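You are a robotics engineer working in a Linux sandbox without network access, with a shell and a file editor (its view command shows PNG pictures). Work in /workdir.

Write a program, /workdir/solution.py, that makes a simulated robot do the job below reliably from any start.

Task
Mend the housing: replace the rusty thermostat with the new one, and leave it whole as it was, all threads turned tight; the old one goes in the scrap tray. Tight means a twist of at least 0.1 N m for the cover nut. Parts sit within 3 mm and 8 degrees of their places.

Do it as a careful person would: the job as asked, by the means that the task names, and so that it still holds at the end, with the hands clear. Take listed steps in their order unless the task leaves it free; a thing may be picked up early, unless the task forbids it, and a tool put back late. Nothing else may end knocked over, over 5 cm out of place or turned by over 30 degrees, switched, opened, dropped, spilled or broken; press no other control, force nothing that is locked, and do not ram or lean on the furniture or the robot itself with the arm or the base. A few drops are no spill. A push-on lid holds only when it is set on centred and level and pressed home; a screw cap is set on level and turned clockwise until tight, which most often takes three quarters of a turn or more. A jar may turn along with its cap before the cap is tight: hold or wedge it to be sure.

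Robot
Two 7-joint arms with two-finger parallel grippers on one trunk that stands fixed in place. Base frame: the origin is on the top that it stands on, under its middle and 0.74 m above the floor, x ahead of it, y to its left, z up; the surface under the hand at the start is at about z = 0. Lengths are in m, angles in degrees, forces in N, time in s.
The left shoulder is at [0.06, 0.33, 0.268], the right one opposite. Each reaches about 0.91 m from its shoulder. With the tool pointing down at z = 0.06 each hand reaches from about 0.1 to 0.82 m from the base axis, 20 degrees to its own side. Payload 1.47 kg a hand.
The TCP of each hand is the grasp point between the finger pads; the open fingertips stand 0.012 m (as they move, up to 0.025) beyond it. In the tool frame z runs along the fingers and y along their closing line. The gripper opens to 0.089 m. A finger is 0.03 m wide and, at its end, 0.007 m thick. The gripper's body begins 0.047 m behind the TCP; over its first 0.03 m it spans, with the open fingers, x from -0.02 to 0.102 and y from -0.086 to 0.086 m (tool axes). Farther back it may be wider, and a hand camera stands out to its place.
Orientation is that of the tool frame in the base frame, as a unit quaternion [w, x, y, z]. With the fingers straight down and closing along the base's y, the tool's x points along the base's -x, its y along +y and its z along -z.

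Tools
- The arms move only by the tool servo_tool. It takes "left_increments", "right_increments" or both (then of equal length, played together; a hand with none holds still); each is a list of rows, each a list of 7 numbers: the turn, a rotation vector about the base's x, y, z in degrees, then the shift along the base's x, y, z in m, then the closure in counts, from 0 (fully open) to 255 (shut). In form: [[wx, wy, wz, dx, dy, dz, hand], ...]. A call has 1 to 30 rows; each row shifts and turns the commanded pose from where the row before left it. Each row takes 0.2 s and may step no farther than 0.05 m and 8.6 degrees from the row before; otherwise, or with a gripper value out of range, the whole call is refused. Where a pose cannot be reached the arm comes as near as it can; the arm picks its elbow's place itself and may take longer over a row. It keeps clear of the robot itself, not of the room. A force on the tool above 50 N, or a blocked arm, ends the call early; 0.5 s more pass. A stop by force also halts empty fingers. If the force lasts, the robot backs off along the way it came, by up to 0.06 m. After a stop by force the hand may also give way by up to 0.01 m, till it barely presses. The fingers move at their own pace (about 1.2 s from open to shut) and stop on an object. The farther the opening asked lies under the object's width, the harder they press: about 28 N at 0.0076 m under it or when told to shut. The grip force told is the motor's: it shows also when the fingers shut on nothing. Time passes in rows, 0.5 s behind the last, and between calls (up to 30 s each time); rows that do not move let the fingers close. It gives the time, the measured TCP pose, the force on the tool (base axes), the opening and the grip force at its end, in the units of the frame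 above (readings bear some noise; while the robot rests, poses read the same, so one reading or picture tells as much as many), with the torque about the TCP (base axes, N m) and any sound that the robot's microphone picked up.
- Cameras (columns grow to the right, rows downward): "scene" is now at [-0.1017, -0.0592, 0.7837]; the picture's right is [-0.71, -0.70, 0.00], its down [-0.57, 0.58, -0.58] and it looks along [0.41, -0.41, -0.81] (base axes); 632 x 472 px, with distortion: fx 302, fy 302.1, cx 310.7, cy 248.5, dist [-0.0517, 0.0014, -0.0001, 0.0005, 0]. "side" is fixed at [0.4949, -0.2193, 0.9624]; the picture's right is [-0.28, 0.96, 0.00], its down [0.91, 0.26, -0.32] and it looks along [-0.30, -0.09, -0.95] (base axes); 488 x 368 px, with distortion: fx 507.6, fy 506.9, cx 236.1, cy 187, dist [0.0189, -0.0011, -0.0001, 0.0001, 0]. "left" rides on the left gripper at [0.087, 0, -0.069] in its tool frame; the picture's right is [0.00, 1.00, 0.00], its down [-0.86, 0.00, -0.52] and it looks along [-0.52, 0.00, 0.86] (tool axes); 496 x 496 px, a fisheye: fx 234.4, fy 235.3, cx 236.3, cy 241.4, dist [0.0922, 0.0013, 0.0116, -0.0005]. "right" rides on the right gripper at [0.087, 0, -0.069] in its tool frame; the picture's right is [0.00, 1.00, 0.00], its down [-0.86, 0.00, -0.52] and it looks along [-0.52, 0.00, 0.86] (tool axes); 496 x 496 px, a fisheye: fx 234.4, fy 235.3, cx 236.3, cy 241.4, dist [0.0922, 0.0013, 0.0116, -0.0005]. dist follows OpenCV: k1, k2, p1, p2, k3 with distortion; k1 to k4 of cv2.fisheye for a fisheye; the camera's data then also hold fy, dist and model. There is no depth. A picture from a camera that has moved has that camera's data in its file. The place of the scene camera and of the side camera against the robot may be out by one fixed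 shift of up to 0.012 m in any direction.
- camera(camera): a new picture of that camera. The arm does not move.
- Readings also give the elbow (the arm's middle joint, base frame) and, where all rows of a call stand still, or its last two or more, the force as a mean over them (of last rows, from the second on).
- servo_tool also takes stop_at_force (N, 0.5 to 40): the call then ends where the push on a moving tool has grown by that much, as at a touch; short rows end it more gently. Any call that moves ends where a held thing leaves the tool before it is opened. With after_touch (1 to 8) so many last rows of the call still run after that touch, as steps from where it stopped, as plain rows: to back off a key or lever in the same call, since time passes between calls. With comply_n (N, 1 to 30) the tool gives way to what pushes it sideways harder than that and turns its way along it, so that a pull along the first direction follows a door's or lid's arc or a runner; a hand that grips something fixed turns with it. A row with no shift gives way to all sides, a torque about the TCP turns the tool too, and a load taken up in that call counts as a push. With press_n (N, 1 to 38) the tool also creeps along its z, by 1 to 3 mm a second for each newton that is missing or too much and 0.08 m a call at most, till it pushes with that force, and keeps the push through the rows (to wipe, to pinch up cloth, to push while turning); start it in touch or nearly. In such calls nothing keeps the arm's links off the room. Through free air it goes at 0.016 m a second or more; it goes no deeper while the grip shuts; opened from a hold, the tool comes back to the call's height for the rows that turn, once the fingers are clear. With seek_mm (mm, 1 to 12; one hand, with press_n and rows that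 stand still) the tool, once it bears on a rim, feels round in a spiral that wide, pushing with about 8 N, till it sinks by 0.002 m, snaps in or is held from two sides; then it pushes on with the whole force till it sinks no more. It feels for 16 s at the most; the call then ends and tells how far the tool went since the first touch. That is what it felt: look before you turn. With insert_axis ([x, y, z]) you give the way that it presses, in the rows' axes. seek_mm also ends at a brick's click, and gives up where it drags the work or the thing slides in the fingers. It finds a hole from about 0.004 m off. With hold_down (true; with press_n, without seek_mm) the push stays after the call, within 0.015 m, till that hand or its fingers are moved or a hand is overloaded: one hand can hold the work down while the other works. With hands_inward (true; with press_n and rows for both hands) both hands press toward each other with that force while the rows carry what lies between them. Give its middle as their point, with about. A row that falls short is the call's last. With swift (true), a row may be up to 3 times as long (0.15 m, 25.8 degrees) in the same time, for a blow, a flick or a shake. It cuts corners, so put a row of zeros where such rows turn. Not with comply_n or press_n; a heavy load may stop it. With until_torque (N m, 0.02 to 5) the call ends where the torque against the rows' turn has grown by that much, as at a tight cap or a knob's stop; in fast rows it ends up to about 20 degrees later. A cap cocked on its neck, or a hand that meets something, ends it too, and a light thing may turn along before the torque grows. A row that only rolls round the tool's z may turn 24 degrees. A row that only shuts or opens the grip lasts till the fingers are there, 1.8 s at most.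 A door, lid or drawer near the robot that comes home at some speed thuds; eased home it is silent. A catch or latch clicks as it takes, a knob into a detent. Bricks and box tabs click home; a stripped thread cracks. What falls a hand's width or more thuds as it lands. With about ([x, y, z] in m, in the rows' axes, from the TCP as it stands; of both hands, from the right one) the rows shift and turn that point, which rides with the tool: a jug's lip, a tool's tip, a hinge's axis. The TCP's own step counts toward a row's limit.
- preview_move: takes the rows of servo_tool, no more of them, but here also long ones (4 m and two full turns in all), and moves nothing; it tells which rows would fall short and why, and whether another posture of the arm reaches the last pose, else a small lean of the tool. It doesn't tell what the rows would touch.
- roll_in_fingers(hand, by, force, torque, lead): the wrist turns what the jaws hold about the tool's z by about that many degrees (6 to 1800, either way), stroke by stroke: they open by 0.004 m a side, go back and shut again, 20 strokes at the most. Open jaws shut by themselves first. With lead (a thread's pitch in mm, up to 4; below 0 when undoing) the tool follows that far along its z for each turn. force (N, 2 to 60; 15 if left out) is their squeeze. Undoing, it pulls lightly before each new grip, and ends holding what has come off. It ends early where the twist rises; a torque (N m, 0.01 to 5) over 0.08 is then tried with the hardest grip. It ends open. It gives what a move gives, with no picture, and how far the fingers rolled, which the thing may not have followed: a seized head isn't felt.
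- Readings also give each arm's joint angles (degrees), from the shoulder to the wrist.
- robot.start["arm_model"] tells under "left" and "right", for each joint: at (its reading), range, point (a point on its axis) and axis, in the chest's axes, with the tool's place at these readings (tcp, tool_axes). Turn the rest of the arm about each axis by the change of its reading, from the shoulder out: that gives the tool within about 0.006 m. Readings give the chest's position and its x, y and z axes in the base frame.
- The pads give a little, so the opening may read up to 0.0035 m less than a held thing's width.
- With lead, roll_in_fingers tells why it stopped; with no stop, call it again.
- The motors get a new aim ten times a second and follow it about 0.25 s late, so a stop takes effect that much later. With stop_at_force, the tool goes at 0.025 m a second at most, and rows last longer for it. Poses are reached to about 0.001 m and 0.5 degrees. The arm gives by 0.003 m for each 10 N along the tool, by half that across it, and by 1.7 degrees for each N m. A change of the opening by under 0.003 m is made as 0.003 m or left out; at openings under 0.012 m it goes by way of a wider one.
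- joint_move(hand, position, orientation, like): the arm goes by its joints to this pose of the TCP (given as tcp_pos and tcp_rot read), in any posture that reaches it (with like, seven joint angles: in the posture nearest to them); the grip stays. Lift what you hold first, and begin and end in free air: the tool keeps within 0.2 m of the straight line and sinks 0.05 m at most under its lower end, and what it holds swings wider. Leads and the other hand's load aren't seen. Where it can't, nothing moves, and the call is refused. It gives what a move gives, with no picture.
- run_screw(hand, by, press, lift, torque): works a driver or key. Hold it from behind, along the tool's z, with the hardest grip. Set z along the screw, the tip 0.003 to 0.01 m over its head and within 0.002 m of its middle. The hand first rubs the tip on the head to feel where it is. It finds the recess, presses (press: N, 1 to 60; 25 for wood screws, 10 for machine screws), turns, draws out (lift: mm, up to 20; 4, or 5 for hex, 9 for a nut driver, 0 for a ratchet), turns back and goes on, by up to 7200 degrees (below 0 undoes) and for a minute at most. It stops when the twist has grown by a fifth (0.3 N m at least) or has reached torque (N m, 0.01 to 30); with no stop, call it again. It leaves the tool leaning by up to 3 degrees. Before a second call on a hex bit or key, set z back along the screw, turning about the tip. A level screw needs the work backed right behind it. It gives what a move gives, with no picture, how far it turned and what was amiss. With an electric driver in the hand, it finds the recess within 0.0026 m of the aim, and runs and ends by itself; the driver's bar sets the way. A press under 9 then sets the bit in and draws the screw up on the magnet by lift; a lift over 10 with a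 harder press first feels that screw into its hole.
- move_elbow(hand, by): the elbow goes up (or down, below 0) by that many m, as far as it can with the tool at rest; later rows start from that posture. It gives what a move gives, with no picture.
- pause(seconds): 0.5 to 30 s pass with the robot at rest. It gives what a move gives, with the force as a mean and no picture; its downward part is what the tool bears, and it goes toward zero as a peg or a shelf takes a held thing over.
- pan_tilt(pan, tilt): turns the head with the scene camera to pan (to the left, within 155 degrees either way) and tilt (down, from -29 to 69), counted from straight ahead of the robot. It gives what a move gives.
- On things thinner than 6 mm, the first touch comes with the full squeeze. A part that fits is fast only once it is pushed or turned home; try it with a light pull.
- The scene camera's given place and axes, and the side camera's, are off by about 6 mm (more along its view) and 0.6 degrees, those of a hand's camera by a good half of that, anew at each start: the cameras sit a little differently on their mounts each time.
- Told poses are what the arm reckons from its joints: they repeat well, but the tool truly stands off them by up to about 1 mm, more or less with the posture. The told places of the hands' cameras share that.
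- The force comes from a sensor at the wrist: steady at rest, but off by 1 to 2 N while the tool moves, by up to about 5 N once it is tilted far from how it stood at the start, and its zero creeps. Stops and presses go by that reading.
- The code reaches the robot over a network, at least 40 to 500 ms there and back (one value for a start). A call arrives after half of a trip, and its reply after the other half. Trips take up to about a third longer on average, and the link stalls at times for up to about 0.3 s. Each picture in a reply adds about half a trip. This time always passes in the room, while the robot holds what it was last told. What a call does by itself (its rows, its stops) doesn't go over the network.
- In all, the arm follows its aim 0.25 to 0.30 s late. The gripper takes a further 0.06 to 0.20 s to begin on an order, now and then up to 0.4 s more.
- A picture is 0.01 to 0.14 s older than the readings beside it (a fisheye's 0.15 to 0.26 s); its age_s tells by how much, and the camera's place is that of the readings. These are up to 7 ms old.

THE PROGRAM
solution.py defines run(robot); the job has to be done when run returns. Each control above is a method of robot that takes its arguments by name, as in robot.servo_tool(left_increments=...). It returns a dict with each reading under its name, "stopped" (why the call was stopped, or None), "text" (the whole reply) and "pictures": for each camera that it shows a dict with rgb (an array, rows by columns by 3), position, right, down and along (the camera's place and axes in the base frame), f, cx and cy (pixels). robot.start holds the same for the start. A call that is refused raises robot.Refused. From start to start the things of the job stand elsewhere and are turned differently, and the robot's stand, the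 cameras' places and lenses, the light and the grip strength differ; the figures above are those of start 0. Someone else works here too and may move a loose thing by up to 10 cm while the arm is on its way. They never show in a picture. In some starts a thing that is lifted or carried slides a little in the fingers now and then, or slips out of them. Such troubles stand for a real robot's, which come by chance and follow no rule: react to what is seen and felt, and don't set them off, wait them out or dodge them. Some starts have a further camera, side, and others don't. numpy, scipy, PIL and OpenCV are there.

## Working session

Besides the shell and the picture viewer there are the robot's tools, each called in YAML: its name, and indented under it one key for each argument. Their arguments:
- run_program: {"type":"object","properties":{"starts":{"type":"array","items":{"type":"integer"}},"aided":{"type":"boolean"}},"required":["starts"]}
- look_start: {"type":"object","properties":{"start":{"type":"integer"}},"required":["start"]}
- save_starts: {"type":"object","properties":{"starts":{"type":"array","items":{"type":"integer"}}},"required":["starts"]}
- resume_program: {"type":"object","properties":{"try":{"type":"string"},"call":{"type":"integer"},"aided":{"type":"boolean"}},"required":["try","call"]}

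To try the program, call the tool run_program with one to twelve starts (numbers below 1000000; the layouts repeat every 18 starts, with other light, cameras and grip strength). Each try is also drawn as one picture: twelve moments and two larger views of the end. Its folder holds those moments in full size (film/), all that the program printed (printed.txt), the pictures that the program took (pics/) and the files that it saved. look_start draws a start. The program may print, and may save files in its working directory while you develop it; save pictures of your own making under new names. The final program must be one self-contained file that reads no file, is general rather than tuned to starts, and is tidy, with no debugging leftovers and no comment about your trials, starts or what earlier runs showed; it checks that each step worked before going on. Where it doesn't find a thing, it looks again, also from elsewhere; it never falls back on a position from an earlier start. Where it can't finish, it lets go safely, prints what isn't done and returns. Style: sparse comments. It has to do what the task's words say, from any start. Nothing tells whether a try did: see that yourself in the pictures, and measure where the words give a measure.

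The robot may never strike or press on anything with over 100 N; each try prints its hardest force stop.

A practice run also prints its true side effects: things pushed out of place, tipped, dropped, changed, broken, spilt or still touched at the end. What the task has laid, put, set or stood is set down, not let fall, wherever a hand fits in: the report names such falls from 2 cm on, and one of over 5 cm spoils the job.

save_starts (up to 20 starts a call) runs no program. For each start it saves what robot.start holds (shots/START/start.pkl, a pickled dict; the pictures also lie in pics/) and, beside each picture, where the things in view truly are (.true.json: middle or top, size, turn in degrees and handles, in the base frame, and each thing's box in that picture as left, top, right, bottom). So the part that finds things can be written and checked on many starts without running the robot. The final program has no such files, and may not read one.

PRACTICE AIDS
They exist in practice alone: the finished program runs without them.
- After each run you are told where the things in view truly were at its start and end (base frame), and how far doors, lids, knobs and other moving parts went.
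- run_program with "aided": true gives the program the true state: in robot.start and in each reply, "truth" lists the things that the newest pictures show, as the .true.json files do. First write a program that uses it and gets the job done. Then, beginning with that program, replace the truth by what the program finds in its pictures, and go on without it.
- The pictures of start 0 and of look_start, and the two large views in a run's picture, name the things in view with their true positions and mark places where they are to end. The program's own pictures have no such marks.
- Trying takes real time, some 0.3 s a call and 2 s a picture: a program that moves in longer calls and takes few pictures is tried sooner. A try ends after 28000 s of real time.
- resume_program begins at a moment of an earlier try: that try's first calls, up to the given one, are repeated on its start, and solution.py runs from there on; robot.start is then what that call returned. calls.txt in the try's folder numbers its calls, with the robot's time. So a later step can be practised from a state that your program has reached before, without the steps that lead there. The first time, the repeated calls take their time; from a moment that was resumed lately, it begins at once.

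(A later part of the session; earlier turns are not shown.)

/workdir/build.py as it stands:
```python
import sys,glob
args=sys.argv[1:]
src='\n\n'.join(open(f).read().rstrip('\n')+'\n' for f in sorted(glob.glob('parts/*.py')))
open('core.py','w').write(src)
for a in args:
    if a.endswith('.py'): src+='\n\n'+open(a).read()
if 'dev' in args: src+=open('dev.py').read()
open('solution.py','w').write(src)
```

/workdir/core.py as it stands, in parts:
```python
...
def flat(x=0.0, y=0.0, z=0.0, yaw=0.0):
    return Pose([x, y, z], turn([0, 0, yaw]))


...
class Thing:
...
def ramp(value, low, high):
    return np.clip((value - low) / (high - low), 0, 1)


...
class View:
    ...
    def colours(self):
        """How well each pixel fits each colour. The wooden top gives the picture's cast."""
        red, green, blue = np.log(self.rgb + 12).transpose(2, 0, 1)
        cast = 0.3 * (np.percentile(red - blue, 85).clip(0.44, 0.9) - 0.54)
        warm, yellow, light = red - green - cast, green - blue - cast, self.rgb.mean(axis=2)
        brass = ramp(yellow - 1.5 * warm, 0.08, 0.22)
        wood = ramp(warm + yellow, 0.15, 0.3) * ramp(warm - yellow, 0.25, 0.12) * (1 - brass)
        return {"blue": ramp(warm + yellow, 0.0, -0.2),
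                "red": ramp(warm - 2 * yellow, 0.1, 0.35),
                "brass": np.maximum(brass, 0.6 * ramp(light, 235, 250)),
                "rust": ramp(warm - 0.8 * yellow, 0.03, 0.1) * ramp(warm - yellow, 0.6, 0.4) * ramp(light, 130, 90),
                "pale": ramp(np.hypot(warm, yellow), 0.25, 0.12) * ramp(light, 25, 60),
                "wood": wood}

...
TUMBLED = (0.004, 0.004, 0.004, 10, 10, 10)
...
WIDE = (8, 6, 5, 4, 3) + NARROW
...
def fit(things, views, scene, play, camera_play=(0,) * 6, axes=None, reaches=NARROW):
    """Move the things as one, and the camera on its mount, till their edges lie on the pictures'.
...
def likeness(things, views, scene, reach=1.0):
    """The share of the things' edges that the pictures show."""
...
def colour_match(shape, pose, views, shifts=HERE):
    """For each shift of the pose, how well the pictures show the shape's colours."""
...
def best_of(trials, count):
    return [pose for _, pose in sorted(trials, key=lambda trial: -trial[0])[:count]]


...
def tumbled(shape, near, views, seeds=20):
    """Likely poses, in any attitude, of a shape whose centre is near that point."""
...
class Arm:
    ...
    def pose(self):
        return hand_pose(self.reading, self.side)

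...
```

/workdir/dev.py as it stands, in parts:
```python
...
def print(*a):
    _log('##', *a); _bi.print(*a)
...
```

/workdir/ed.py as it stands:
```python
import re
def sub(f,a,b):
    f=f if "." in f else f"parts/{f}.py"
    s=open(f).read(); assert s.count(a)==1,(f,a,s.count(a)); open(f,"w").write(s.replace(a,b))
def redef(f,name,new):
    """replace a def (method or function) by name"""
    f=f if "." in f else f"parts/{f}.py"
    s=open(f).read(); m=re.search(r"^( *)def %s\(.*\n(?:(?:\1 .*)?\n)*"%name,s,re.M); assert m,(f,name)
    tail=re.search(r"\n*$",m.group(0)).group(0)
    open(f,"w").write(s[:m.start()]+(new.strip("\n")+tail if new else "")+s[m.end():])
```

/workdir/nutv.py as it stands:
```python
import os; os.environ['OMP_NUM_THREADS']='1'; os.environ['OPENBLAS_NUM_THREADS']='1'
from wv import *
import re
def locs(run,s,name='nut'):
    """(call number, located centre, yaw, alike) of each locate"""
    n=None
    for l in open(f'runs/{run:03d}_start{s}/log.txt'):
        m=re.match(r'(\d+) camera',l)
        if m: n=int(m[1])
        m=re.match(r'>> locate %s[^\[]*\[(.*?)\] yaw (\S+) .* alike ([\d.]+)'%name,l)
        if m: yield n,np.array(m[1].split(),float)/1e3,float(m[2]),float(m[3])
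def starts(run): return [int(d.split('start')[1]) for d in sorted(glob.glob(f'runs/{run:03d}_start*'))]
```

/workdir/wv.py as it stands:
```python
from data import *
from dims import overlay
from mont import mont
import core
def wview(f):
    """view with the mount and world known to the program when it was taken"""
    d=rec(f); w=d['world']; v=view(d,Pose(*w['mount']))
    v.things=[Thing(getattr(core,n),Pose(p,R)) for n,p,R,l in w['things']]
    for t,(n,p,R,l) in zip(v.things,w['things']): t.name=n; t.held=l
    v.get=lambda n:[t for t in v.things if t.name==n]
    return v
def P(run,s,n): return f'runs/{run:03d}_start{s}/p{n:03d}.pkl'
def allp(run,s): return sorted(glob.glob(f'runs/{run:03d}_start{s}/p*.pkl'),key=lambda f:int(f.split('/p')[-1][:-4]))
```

View /workdir/tmp/a.png

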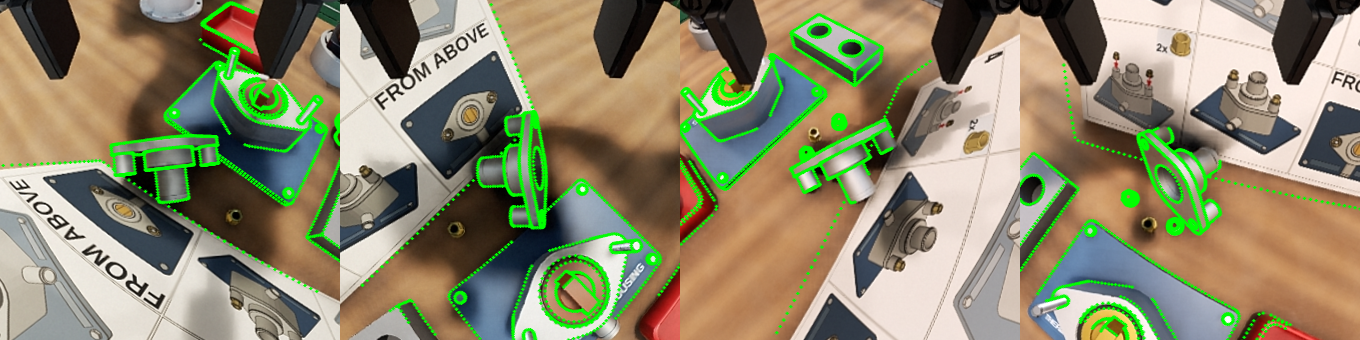

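```bash
cd /workdir && python3 - <<'E'
from ed import *
sub('10_view','brass = ramp(yellow - 1.5 * warm, 0.08, 0.22)','brass = ramp(yellow - 1.5 * warm, 0.08, 0.22) * ramp(2 * warm + yellow, 0.1, 0.3)')
sub('10_view','''"rust": ramp(warm - 0.8 * yellow, 0.03, 0.1) * ramp(warm - yellow, 0.6, 0.4) * ramp(light, 130, 90),''','''"rust": brown * ramp(warm, 0.12, 0.25) * ramp(light, 130, 90),''')
sub('10_view','''        return {"blue"''','''        brown = ramp(warm - 0.8 * yellow, 0.03, 0.1) * ramp(warm - yellow, 0.6, 0.4)
        return {"blue"''')
E
python3 build.py dev
cat > bench.py <<'E'
"""search situations from aided logs: (run,start,view numbers,name,true centre,tilt,noted centre)"""
import sys; sys.path.insert(0,'/workdir')
from nutv import *
import types,time
cv2.setNumThreads(1)
K={'nut':('nut','NUT'),'cover':('cover','COVER'),'rusty':('old','OLD'),'new':('new','NEW')}
def situations(runs):
    out=[]
    for run in runs:
      for s in starts(run):
        cams=[];T={};fresh=False
        for l in open(f'runs/{run:03d}_start{s}/log.txt'):
            if m:=re.match(r'(\d+) camera',l): cams=(cams if fresh else [])+[int(m[1])]; fresh=True
            elif m:=re.match(r' +T (\w+) (\(.*\)) (\S+) (\S+)',l): T[m[1]]=np.array(eval(m[2])),float(m[4])
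            elif m:=re.match(r'>> recognise (\w+)[^\[]*\[(.*?)\] (\S+) (\S+)',l):
                if m[1]!='nut' and K[m[1]][0] in T: out.append(types.SimpleNamespace(run=run,s=s,ns=cams[-3:],kind=K[m[1]][1],c=T[K[m[1]][0]][0],tilt=T[K[m[1]][0]][1],at=np.array(m[2].split(),float)/1e3,score=float(m[4])))
                fresh=False
            elif l.startswith('>>'): fresh=False
    return out
def load(k):
    k.shape=getattr(core,k.kind); k.views=[wview(P(k.run,k.s,n)) for n in k.ns]; k.scene=[t for t in k.views[0].things if t.name!=k.kind]; return k
def one(k):
    load(k); R=[]
    def trial(p):
        t=Thing(k.shape,p); a=fit([t],k.views,k.scene,TUMBLED,reaches=WIDE[2:]); c=colour_match(k.shape,t.pose,k.views)[0]
        R.append((a,c,t.foot,likeness([t],k.views,[]),np.linalg.norm(t.centre-k.c),abs(t.pose.tilt-k.tilt),t.pose.p,t.pose.R)); return a+.15*c,t.pose
    for p in best_of(map(trial,tumbled(k.shape,k.at,k.views)),3):
        for y in(-20,-7,0,7,20): trial(p@flat(yaw=y))
    k.views=k.scene=k.shape=None; k.R=R; return k
if __name__=='__main__':
    from multiprocessing import Pool
    S=situations((22,23)); pos=[k for k in S if np.linalg.norm(k.at-k.c)<.02]; neg=[k for k in S if np.linalg.norm(k.at-k.c)>.07 and k.score>.45]
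    print(len(S),len(pos),len(neg),flush=True)
    with Pool(2) as p: pickle.dump(p.map(one,pos+neg[::2],1),open('tmp/bench.pkl','wb'))
E
timeout 1500 python3 bench.py
```

```text
267 89 56
Still running in the background as job /tmp/bash_jobs.1000/fe7549b7291a (pid 7838).
```

```bash
cd /workdir && ls && cat /tmp/bash_jobs.1000/fe7549b7291a/rc; tail -5 /tmp/bash_jobs.1000/fe7549b7291a/stdout /tmp/bash_jobs.1000/fe7549b7291a/stderr; ls -la tmp/bench.pkl
```

```text
bench.py
build.py
cal2.py
calib.py
core.py
data.py
dev.py
dimfit.py
dims.py
drops.py
ed.py
ev.sh
exp_collect.py
exp_drop.py
exp_keep.py
exp_t.py
force.py
lib0.py
log.txt
mk.sh
mock.py
mont.py
nutv.py
parts
pics
runs
shots
slides.py
solution.py
start0
stats.py
surv.py
t1.py
t2.py
t3.py
tb.sh
tight.py
tmp
truths.py
view.py
wv.pycat: /tmp/bash_jobs.1000/fe7549b7291a/rc: No such file or directory
tail: option used in invalid context -- 5
ls: cannot access 'tmp/bench.pkl': No such file or directory
```

```bash
cd /workdir && cat parts/00_head.py parts/05_shapes.py parts/07_models.py parts/10_view.py parts/20_fit.py parts/25_stray.py
```

```text
"""Replace the thermostat in the housing: nuts off, cover off, swap, cover on, nuts tight.

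Things are found by fitting edge models to the pictures of the hand cameras.
Lengths are in m, angles in degrees.
"""
import collections
import copy
import functools
import itertools
import math

import cv2
import numpy as np
from scipy.ndimage import gaussian_filter
from scipy.spatial import ConvexHull, KDTree
from scipy.spatial.transform import Rotation

UP = np.array([0.0, 0.0, 1.0])


class Trouble(Exception):
    """A step did not work out."""


def wrap(angle, period=360.0):
    return (angle + period / 2) % period - period / 2


def unit(v):
    return v / np.maximum(np.linalg.norm(v, axis=-1, keepdims=True), 1e-12)


def apart(a, b):
    """Distance as seen from above."""
    return np.linalg.norm(np.subtract(a, b)[..., :2], axis=-1)


def bearing(v):
    return math.degrees(math.atan2(v[1], v[0]))


def turn(vector):
    return Rotation.from_rotvec(vector, degrees=True).as_matrix()


def turn_vector(matrix):
    return Rotation.from_matrix(matrix).as_rotvec(degrees=True)


class Pose:
    def __init__(self, p=(0, 0, 0), R=None):
        self.p = np.array(p, float)
        self.R = np.eye(3) if R is None else np.array(R, float)

    def __matmul__(self, other):
        return Pose(self.p + self.R @ other.p, self.R @ other.R)

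    def __call__(self, points):
        return np.asarray(points) @ self.R.T + self.p

    def inverse(self):
        return Pose(-self.R.T @ self.p, self.R.T)

    def shifted(self, by):
        return Pose(self.p + by, self.R)

    def drawn_back(self, by):
        return self.shifted(by * self.R[:, 2])

    def at_height(self, z):
        return Pose([self.p[0], self.p[1], z], self.R)

    @property
    def tilt(self):
        return math.degrees(math.atan2(math.hypot(*self.R[:2, 2]), self.R[2, 2]))

    @property
    def lean(self):
        """Rotation vector that tips the vertical onto the z axis."""
        toward = math.atan2(self.R[1, 2], self.R[0, 2])
        return self.tilt * np.array([-math.sin(toward), math.cos(toward), 0.0])

    @property
    def yaw(self):
        return bearing(turn(-self.lean) @ self.R[:, 0])


def flat(x=0.0, y=0.0, z=0.0, yaw=0.0):
    return Pose([x, y, z], turn([0, 0, yaw]))


def pitched(angle):
    return Pose(R=turn([0, angle, 0]))


def spun(pose, step, span=360):
    return [pose @ flat(yaw=yaw) for yaw in range(0, span, step)]
def edge_samples(a, b, step, normals):
    """Each sample holds a point, its step along the edge and the normals of the two faces that meet there."""
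    count = math.ceil(np.linalg.norm(b - a) / step)
    return [[a + (b - a) * (i + 0.5) / count, (b - a) / count, *normals] for i in range(count)]


class Solid:
    """The convex hull of some corners."""

    def __init__(self, points, step=0.002):
        hull = ConvexHull(points)
        self.planes = np.unique(hull.equations.round(6), axis=0)
        self.centre = (hull.min_bound + hull.max_bound) / 2
        self.radius = np.linalg.norm(hull.points - self.centre, axis=1).max()
        self.edges = []
        for (face, k), other in np.ndenumerate(hull.neighbors):
            normals = hull.equations[[face, other], :3]
            if other > face and normals[0] @ normals[1] < 0.99999:
                self.edges += edge_samples(*hull.points[np.delete(hull.simplices[face], k)], step, normals)

    def heights(self, points):
        return points @ self.planes[:, :3].T + self.planes[:, 3]

    def hides(self, points, eye, skin):
        toward = self.centre - eye
        hidden = toward @ toward - (unit(points - eye) @ toward) ** 2 < (self.radius + skin) ** 2
        near, far = self.heights(points[hidden]) - skin, self.heights(eye) - skin
        crossing = near / np.where(near == far, 1e-12, near - far)
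        enters = np.where(near > 0, np.where(far > 0, 2.0, crossing), 0.0).max(axis=1)
        hidden[hidden] = enters < np.where(far > 0, crossing, 1.0).clip(max=1.0).min(axis=1)
        return hidden


class Shape:
    """Solids, level rims on their faces, and points of known colour. Of walls only the rims show."""

    def __init__(self, solids, rims=(), walls=(), period=180, **colours):
        self.solids, self.period, self.colours = [*solids, *walls], period, colours
        edges = [edge for solid in solids for edge in solid.edges]
        for rim in rims:
            loop = rim[ConvexHull(rim[:, :2]).vertices]
            for a, b in itertools.pairwise([*loop, loop[0]]):
                edges += edge_samples(a, b, 0.005, (UP, -UP))
        self.edges = np.array(edges)
        self.points = self.edges[:, 0]
        self.centre = (self.points.min(axis=0) + self.points.max(axis=0)) / 2
        self.radius = np.linalg.norm(self.points - self.centre, axis=1).max()


class Thing:
    def __init__(self, shape, pose):
        self.shape, self.pose = shape, pose

    @property
    def centre(self):
        return self.pose(self.shape.centre)

    @property
    def foot(self):
        return self.pose(self.shape.points)[:, 2].min()

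    def hides(self, points, eye, skin=-0.0003):
        points, eye = map(self.pose.inverse(), (points, eye))
        return np.any([solid.hides(points, eye, skin) for solid in self.shape.solids], axis=0)

    def outline(self, eye):
        """Points and steps of the creases and silhouettes that face the eye."""
        point, step, first, second = self.shape.edges.transpose(1, 0, 2)
        ray = unit(self.pose.inverse()(eye) - point)
        a, b = (first * ray).sum(axis=1), (second * ray).sum(axis=1)
        shown = (a * b < 0) | (((first * second).sum(axis=1) < 0.8) & (np.minimum(a, b) > 0.2))
        return self.pose(point[shown]), step[shown] @ self.pose.R.T

    def touches(self, points, margin):
        points = self.pose.inverse()(points)
        inside = np.zeros(len(points), bool)
        for solid in self.shape.solids:
            near = np.linalg.norm(points - solid.centre, axis=1) < solid.radius + margin
            inside[near] |= solid.heights(points[near]).max(axis=1) < margin
        return inside

    def meets(self, other, margin):
        if np.linalg.norm(self.centre - other.centre) > self.shape.radius + other.shape.radius + margin:
            return False
        return any(a.touches(b.pose(b.shape.points), margin).any() for a, b in ((self, other), (other, self)))


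def ring(radius, x=0.0, y=0.0, z=0.0, sides=36):
    angles = np.arange(sides) * math.tau / sides
    return np.column_stack([x + radius * np.cos(angles), y + radius * np.sin(angles), np.full(sides, z)])


def corners(x, y):
    return [(x, y), (-x, y), (-x, -y), (x, -y)]


def oblong(length, width, radius=0.0, z=0.0):
    return np.vstack([ring(radius, x, y, z, 16) for x, y in corners(length / 2 - radius, width / 2 - radius)])


def prism(outline, low, high, step=0.002):
    return Solid([*(outline + low * UP), *(outline + high * UP)], step)
STUDS = (-0.048, 0.048)
PITCH = 0.00125
THERMOSTAT_SEAT, COVER_SEAT, NUT_SEAT, THREAD_START = 0.033, 0.062, 0.092, 0.0997
TRAY_FLOOR = 0.004
LEDGES = (0.0, TRAY_FLOOR, 0.008, 0.032)
FULL_OPENING = 0.0888

FLANGE = np.vstack([ring(0.035)] + [ring(0.0118, x) for x in STUDS])
HOUSING = Shape([prism(oblong(0.19, 0.1295, 0.007), 0, 0.008, 0.004), prism(FLANGE, 0.008, 0.062, 0.004)]
                + [prism(ring(0.005, x, y, sides=18), 0.008, 0.012) for x, y in corners(0.0845, 0.0543)]
                + [prism(ring(0.004, x, sides=18), 0.062, 0.101, 0.003) for x in STUDS],
                [ring(0.028, z=0.062)], [prism(oblong(0.02, 0.129), 0.016, 0.036)],
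                blue=[(x, y, 0.008) for x, y in corners(0.075, 0.045) + corners(0.085, 0.02) + corners(0.03, 0.055)],
                pale=[(x, 0, 0.072) for x in (-0.033, 0.033)])
COVER = Shape([prism(FLANGE, 0, 0.0095), prism(ring(0.026), 0.0095, 0.028), prism(ring(0.016), 0.028, 0.062, 0.003)]
              + [prism(ring(0.01, x), 0.0095, 0.03, 0.003) for x in STUDS],
              [ring(0.0123, z=0.062), ring(0.0215)] + [ring(0.005, x, z=z) for x in STUDS for z in (0, 0.03)],
              pale=[*ring(0.022, z=0.028, sides=6), *((x, 0, 0.01) for x in (-0.054, -0.035, 0.035, 0.054))])
NUT = Shape([prism(ring(0.0083, sides=24), 0, 0.0025), prism(ring(0.0075, sides=6), 0.0025, 0.0128, 0.0015)],
            [ring(0.0042, z=z) for z in (0, 0.0128)], period=60,
            brass=[*ring(0.0058, z=0.0128, sides=6), *ring(0.006, z=0.003, sides=6)])
THERMOSTAT = ([prism(ring(0.0155), 0.002, 0.0275), prism(ring(0.0269), 0.026, 0.029), prism(ring(0.015), 0.029, 0.031),
               Solid([*oblong(0.033, 0.012, z=0.029), *oblong(0.0265, 0.012, z=0.048)])],
              [ring(0.0236, z=0.029), ring(0.0236, z=0.026), ring(0.006)])
NEW = Shape(*THERMOSTAT, brass=[*ring(0.018, z=0.029, sides=6), (0, 0, 0.04)])
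OLD = Shape(*THERMOSTAT, rust=NEW.colours["brass"])
TRAY_WALLS = oblong(0.118, 0.0035) + [0, 0.048, 0], oblong(0.0035, 0.088) + [0.063, 0, 0]
TRAY = Shape([], [oblong(0.129, 0.099, 0.011), oblong(0.13, 0.1, 0.011, 0.034), oblong(0.123, 0.093, 0.008, 0.034)],
             [prism(oblong(0.12, 0.09), 0, TRAY_FLOOR)]
             + [prism(side * wall, 0, 0.034) for wall in TRAY_WALLS for side in (1, -1)],
             red=[(x, y, 0.034) for x, y in corners(0.052, 0.038) + corners(0.02, 0.015)])
RACK = Shape([prism(oblong(0.136, 0.065), 0, 0.032, 0.004)], [ring(0.0175, x, z=0.032) for x in (-0.034, 0.034)],
             pale=[(x, y, 0.032) for x, y in corners(0.058, 0.023) + corners(0.006, 0.02)],
             wood=[(x, y, 0) for x, y in corners(0.095, 0.02) + corners(0.04, 0.055)])
LEAFLET = Shape([Solid([(x, y, z) for x in (-0.21, 0.21) for y, z in ((-0.095, 0), (0.045, 0.265), (0.095, 0))],
                       0.008)], period=360,
                pale=[(x, y, z) for x in (-0.195, -0.07, 0.07, 0.195) for y, z in ((-0.09, 0.01), (-0.03, 0.125))],
                wood=[(x, -0.11, 0) for x in (-0.19, -0.07, 0.07, 0.19)] + [(x, -0.085, 0) for x in (-0.235, 0.235)])
PALM = Solid([*oblong(0.04, 0.11, z=0.047), *oblong(0.08, 0.12, z=0.13), *oblong(0.14, 0.14, z=0.32)], 0.012)
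CAMERA = Solid([*(oblong(0.034, 0.044) + [-0.087, 0, 0.05]), *(oblong(0.08, 0.044) + [-0.068, 0, 0.11])], 0.008)


def fingertip(opening):
    """How far the fingertips stand beyond the grasp point."""
    return 0.0234 - 0.0115 * (opening / FULL_OPENING) ** 3


@functools.cache
def finger_shape(opening):
    knuckle = 0.054 - 0.14 * opening
    pad = [(x, y, z) for x in (-0.015, 0.015) for y in (0, 0.007) for z in (0, 0.044)]
    back = [(x, 0.013, z) for x in (-0.008, 0.008) for z in (0.009, 0.044)]
    link = [(x, y, z) for x in (-0.015, 0.015)
            for y, z in ((0, 0.042), (0.02, 0.042), (knuckle, 0.06), (knuckle, 0.09), (-opening / 2, 0.09))]
    return Shape([Solid((np.array(piece) + [0, opening / 2, -fingertip(opening)]) * [1, side, 1], 0.005)
                  for piece in (pad + back, link) for side in (1, -1)])


@functools.cache
def hand_shape(opening):
    return Shape(finger_shape(opening).solids + [PALM, CAMERA])
def sample(image, pixels, method=cv2.INTER_CUBIC):
    count = pixels.size // 2
    padded = np.resize(pixels.astype(np.float32), (count // 256 + 1, 256, 2))
    values = cv2.remap(image, padded, None, method)
    return values.reshape(-1, *image.shape[2:])[:count].reshape(pixels.shape[:-1] + image.shape[2:])


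def ramp(value, low, high):
    return np.clip((value - low) / (high - low), 0, 1)


def distinctness(slope):
    return slope ** 2 / (slope ** 2 + 0.06 ** 2)


class View:
    """One picture of a hand's fisheye camera."""

    def __init__(self, picture, hand, opening, mount):
        self.picture, self.hand = picture, hand
        self.fingers = Thing(finger_shape(round(opening, 3)), hand)
        axes = np.column_stack([picture["right"], picture["down"], picture["along"]])
        self.told = Pose(picture["position"], Rotation.from_matrix(axes).as_matrix())
        self.pose = self.told @ mount
        self.rgb = cv2.GaussianBlur(np.asarray(picture["rgb"], np.float32), (0, 0), 0.45)
        brightness = cv2.GaussianBlur(self.rgb.mean(axis=2), (0, 0), 5)[..., None] + 40
        self.slopes = [cv2.Scharr(self.rgb, -1, *order) / 32 / brightness for order in ((1, 0), (0, 1))]

    @property
    def mount(self):
        return self.told.inverse() @ self.pose

    def colours(self):
        """How well each pixel fits each colour. The wooden top gives the picture's cast."""
        red, green, blue = np.log(self.rgb + 12).transpose(2, 0, 1)
        cast = 0.3 * (np.percentile(red - blue, 85).clip(0.44, 0.9) - 0.54)
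        warm, yellow, light = red - green - cast, green - blue - cast, self.rgb.mean(axis=2)
        brass = ramp(yellow - 1.5 * warm, 0.08, 0.22) * ramp(2 * warm + yellow, 0.1, 0.3)
        wood = ramp(warm + yellow, 0.15, 0.3) * ramp(warm - yellow, 0.25, 0.12) * (1 - brass)
        brown = ramp(warm - 0.8 * yellow, 0.03, 0.1) * ramp(warm - yellow, 0.6, 0.4)
        return {"blue": ramp(warm + yellow, 0.0, -0.2),
                "red": ramp(warm - 2 * yellow, 0.1, 0.35),
                "brass": np.maximum(brass, 0.6 * ramp(light, 235, 250)),
                "rust": brown * ramp(warm, 0.12, 0.25) * ramp(light, 130, 90),
                "pale": ramp(np.hypot(warm, yellow), 0.25, 0.12) * ramp(light, 25, 60),
                "wood": wood}

    def edge_map(self):
        """Nearness of an edge, for each of eight directions."""
        dx, dy = self.slopes
        layers = []
        for nx, ny, _ in ring(1.0, sides=16)[:8].tolist():
            across, along = np.linalg.norm([dx * nx + dy * ny, dx * ny - dy * nx], axis=3)
            layers.append(distinctness(across) * (across > 2.5 * along))
        return cv2.GaussianBlur(np.dstack(layers), (0, 0), 0.8)

    def cells(self, pixels):
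        return np.round(pixels).astype(int) @ [1, self.rgb.shape[1]]

    def nearness(self, cells, normals):
        layers = np.round(np.arctan2(normals[:, 1], normals[:, 0]) * 8 / math.pi).astype(int) % 8
        return self.edge_map.take(8 * cells + layers, mode="clip")

    def project(self, points, pose=None):
        pose = pose or self.pose
        local = (points - pose.p) @ pose.R
        radius = np.maximum(np.hypot(local[..., 0], local[..., 1]), 1e-9)
        angle = np.arctan2(radius, local[..., 2])
        k, square = self.picture["dist"], angle * angle
        scale = angle * (1 + square * (k[0] + square * (k[1] + square * (k[2] + square * k[3])))) / radius
        return (local[..., :2] * scale[..., None] * [self.picture["f"], self.picture["fy"]]
                + [self.picture["cx"], self.picture["cy"]])

    def covers(self, points):
        """Inside the lens's circle and not behind the gripper's body."""
        ray = unit(points - self.pose.p)
        in_hand = ray @ self.hand.R
        return (ray @ self.pose.R[:, 2] > 0.62) & (in_hand[..., 0] < -1.8 * in_hand[..., 2])

    def sees(self, points, things):
        seen = self.covers(points) & ~self.fingers.hides(points, self.pose.p, 0.0015)
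        for thing in things:
            seen[seen] = ~thing.hides(points[seen], self.pose.p)
        return seen

    def trace(self, things, scene, limit=5000):
        """The things' visible edges: points, their pixels, normals and lengths in the picture."""
        points, steps = map(np.concatenate, zip(*(thing.outline(self.pose.p) for thing in things)))
        stride = math.ceil(len(points) / limit)
        points, steps = points[::stride], steps[::stride] * stride
        seen = self.sees(points, [*things, *scene])
        points, steps = points[seen], steps[seen]
        pixels = self.project(points)
        along = self.project(points + steps / 2) - self.project(points - steps / 2)
        return points, pixels, unit(along[:, ::-1] * [1, -1]), np.linalg.norm(along, axis=1)

    def snap(self, pixels, normals, reach):
        """How far along each normal the picture shows a matching edge, and how well it matches."""
        steps = np.arange(-2.5 * reach - 0.5, 2.5 * reach + 0.6, 0.5)
        line = pixels[:, None] + steps[:, None] * normals[:, None]
        dx, dy = (sample(slope, line) for slope in self.slopes)
        nx, ny = normals.T[..., None, None]
        across, along = np.linalg.norm([dx * nx + dy * ny, dx * ny - dy * nx], axis=3)
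        a, b, c = across[:, :-2], across[:, 1:-1], across[:, 2:]
        peak = (b > a) & (b >= c) & (b > 1.7 * along[:, 1:-1])
        offsets = steps[1:-1] + 0.25 * peak * (c - a) / np.maximum(2 * b - a - c, 1e-9)
        matches = peak * distinctness(b) * np.exp(-0.5 * (offsets / reach) ** 2)
        best = np.arange(len(pixels)), matches.argmax(axis=1)
        return offsets[best], matches[best]
ALIKE, CONVINCING = 0.42, 0.55
HERE = np.zeros((1, 3))
SLIDING = (0.004, 0.004, 0, 0, 0, 6)
LOOSE = (0.004, 0.004, 0.004, 6, 6, 10)
TUMBLED = (0.004, 0.004, 0.004, 10, 10, 10)
MOUNT_PLAY = (0.005, 0.005, 0.006, 0.4, 0.4, 0.4)
FINE = (2, 1.4, 1, 0.7, 0.7)
NARROW = (3, 2, 2, 1.4, 1, 1, 0.7, 0.7)
WIDE = (8, 6, 5, 4, 3) + NARROW


def nudge(vector):
    return Pose(vector[:3], turn(vector[3:]))


def fit(things, views, scene, play, camera_play=(0,) * 6, axes=None, reaches=NARROW):
    """Move the things as one, and the camera on its mount, till their edges lie on the pictures'.

    play is how far each of x, y, z and the three turns may be expected to be off.
    """
    play = np.array([*play, *camera_play], float)
    ways = np.diag(play)[play > 0]
    gone = np.zeros(len(ways))
    for reach in reaches:
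        pivot = Pose(things[0].centre, axes)
        stiffness, pull = np.eye(len(ways)), -gone
        trials = [(pivot @ nudge(way[:6]) @ pivot.inverse(), nudge(way[6:])) for way in 0.01 * ways]
        for view in views:
            points, pixels, normals, lengths = view.trace(things, scene)
            offsets, matches = view.snap(pixels, normals, reach)
            shifts = [view.project(motion(points), view.pose @ mount) - pixels for motion, mount in trials]
            rates = (shifts * normals).sum(axis=2) / 0.01
            weighted = rates * matches * lengths / (4 * reach ** 2)
            stiffness, pull = stiffness + weighted @ rates.T, pull + weighted @ offsets
        step = np.linalg.solve(stiffness, pull)
        gone = gone + step
        for thing in things:
            thing.pose = pivot @ nudge((step @ ways)[:6]) @ pivot.inverse() @ thing.pose
        for view in views:
            view.pose = view.pose @ nudge((step @ ways)[6:])
    return likeness(things, views, scene)


def likeness(things, views, scene, reach=1.0):
    """The share of the things' edges that the pictures show."""
    found, total = 0.0, 10.0
    for view in views:
        _, pixels, normals, lengths = view.trace(things, scene)
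        found, total = found + view.snap(pixels, normals, reach)[1] @ lengths, total + lengths.sum()
    return found / total


def grid(centre, half, step):
    xs, ys = (c + step * np.arange(-int(h / step), int(h / step) + 1) for c, h in zip(centre[:2], np.broadcast_to(half, 2)))
    return np.array([(x, y, 0.0) for x in xs for y in ys])


def colour_match(shape, pose, views, shifts=HERE):
    """For each shift of the pose, how well the pictures show the shape's colours."""
    found, total = 0.0, 1.0
    for view, (colour, probes) in itertools.product(views, shape.colours.items()):
        points = pose(probes)[:, None] + shifts
        covered = view.covers(points)
        found = found + (sample(view.colours[colour], view.project(points), cv2.INTER_LINEAR) * covered).sum(axis=0)
        total = total + covered.sum(axis=0)
    return found / total


def edge_match(thing, views, scene, shifts):
    """For each shift of the thing, how near its edges come to those in the pictures."""
    found, total = np.zeros(len(shifts)), 10.0
    for view in views:
        points, _, normals, lengths = view.trace([thing], scene, 150)
        found += view.nearness(view.cells(view.project(points + shifts[:, None])), normals) @ lengths
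        total += lengths.sum()
    return found / total


def best(trials):
    return max(trials, key=lambda trial: trial[0])


def best_of(trials, count):
    return [pose for _, pose in sorted(trials, key=lambda trial: -trial[0])[:count]]


def guesses(shape, stances, spots, views, scene, seeds=4):
    """Likely poses of the shape near any of the spots, in any of the stances: by colour first, then by edges."""
    size = np.ptp(shape.points, axis=0).max()
    colours = np.array([colour_match(shape, stance, views, spots) for stance in stances])
    promise, found = colours.max(axis=0), []
    shifts = grid((0, 0), 0.06 * size + 0.006, 0.01 * size + 0.001)
    while len(found) < 2 * seeds and promise.max() > max(0.2, 0.6 * colours.max()):
        i, trials = promise.argmax(), []
        for k in np.flatnonzero(colours[:, i] > 0.8 * promise[i]):
            pose = stances[k].shifted(spots[i])
            match = edge_match(Thing(shape, pose), views, scene, shifts)
            trials.append((match.max(), pose.shifted(shifts[match.argmax()])))
        found += sorted(trials, key=lambda trial: -trial[0])[:2]
        promise[np.linalg.norm(spots - spots[i], axis=1) < 2 * shifts.max()] = 0
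    return best_of(found, seeds)


def merit(thing, views, scene, play, reaches=NARROW):
    """Fit the thing and rate the outcome by edges and colour."""
    return fit([thing], views, scene, play, reaches=reaches) + 0.15 * colour_match(thing.shape, thing.pose, views)[0]


def seek(shape, stances, spots, views, scene, play, known=()):
    """The best fitting pose, or None where nothing looks like the shape."""
    things = [Thing(shape, pose) for pose in (*known, *guesses(shape, stances, spots, views, scene))]
    return best([(ALIKE + 0.07, None), *((merit(thing, views, scene, play), thing.pose) for thing in things)])[1]
def tint(colour, spots, views, scene):
    """How well the pictures agree that each spot has the colour."""
    found, total = 0.5 * math.log(0.1), 0.5
    for view in views:
        seen = view.sees(spots, scene)
        found = found + seen * np.log(0.1 + sample(view.colours[colour], view.project(spots), cv2.INTER_LINEAR))
        total = total + seen
    return np.exp(found / total)


def patches(shape, near, reach, views, scene, earlier):
    """Middles of patches of the shape's colour and size that the earlier views lack, the likeliest first."""
    colour, = shape.colours
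    layer = grid(near, reach, 0.007)
    spots = np.concatenate([layer + z * UP for z in np.arange(0.005, 0.14, 0.007)])
    gain = (tint(colour, spots, views, scene) - 0.8 * tint(colour, spots, earlier, [])).clip(0)
    side, size = math.isqrt(len(layer)), 0.3 * shape.radius / 0.007
    gain = gaussian_filter(gain.reshape(-1, side, side), size, mode="nearest")
    gain = (gain - 0.9 * gaussian_filter(gain, (0, 3 * size, 3 * size))).ravel()
    gain /= 1 + (apart(spots, near) / reach) ** 2 + (spots[:, 2] / 0.15) ** 2
    while gain.max() > 0.04:
        best = spots[gain.argmax()]
        yield best
        gain[apart(spots, best) < 0.05] = 0


@functools.cache
def attitudes(shape):
    """Poses about the shape's centre: lying on each side of its hull, and leaning in between."""
    sides = ConvexHull(shape.points - shape.centre).equations
    between = unit(np.array(list(itertools.product(range(-3, 4), repeat=3))) + 0.01)
    ups = [UP]
    for up in [*-sides[np.argsort(-sides[:, 3]), :3], *between]:
        if max((twin(up) @ np.transpose(ups)).max() for twin in spun(Pose(), shape.period)) < 0.96:
            ups.append(up)
    return [Pose(R=Rotation.align_vectors(UP, up)[0].as_matrix()) @ Pose(-shape.centre) for up in ups]


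def tumbled(shape, near, views, seeds=20):
    """Likely poses, in any attitude, of a shape whose centre is near that point."""
    def placed(attitude):
        found, total = 0.0, 10.0
        for view, (offsets, which) in zip(views, moves):
            _, pixels, normals, lengths = view.trace([Thing(shape, attitude.shifted(near))], [], 150)
            found = found + (view.nearness(view.cells(pixels) + offsets[:, None], normals) @ lengths)[which]
            total += lengths.sum()
        return found.max() / total, attitude.shifted(spots[found.argmax()])

    spots = near + list(itertools.product(np.linspace(-1, 1, 37) * (0.012 + 0.45 * shape.radius), repeat=3))
    moves = [np.unique(view.cells(view.project(spots) - view.project(near)), return_inverse=True) for view in views]
    return best_of([best(placed(yawed @ pose) for yawed in spun(Pose(), 12)) for pose in attitudes(shape)], seeds)
```

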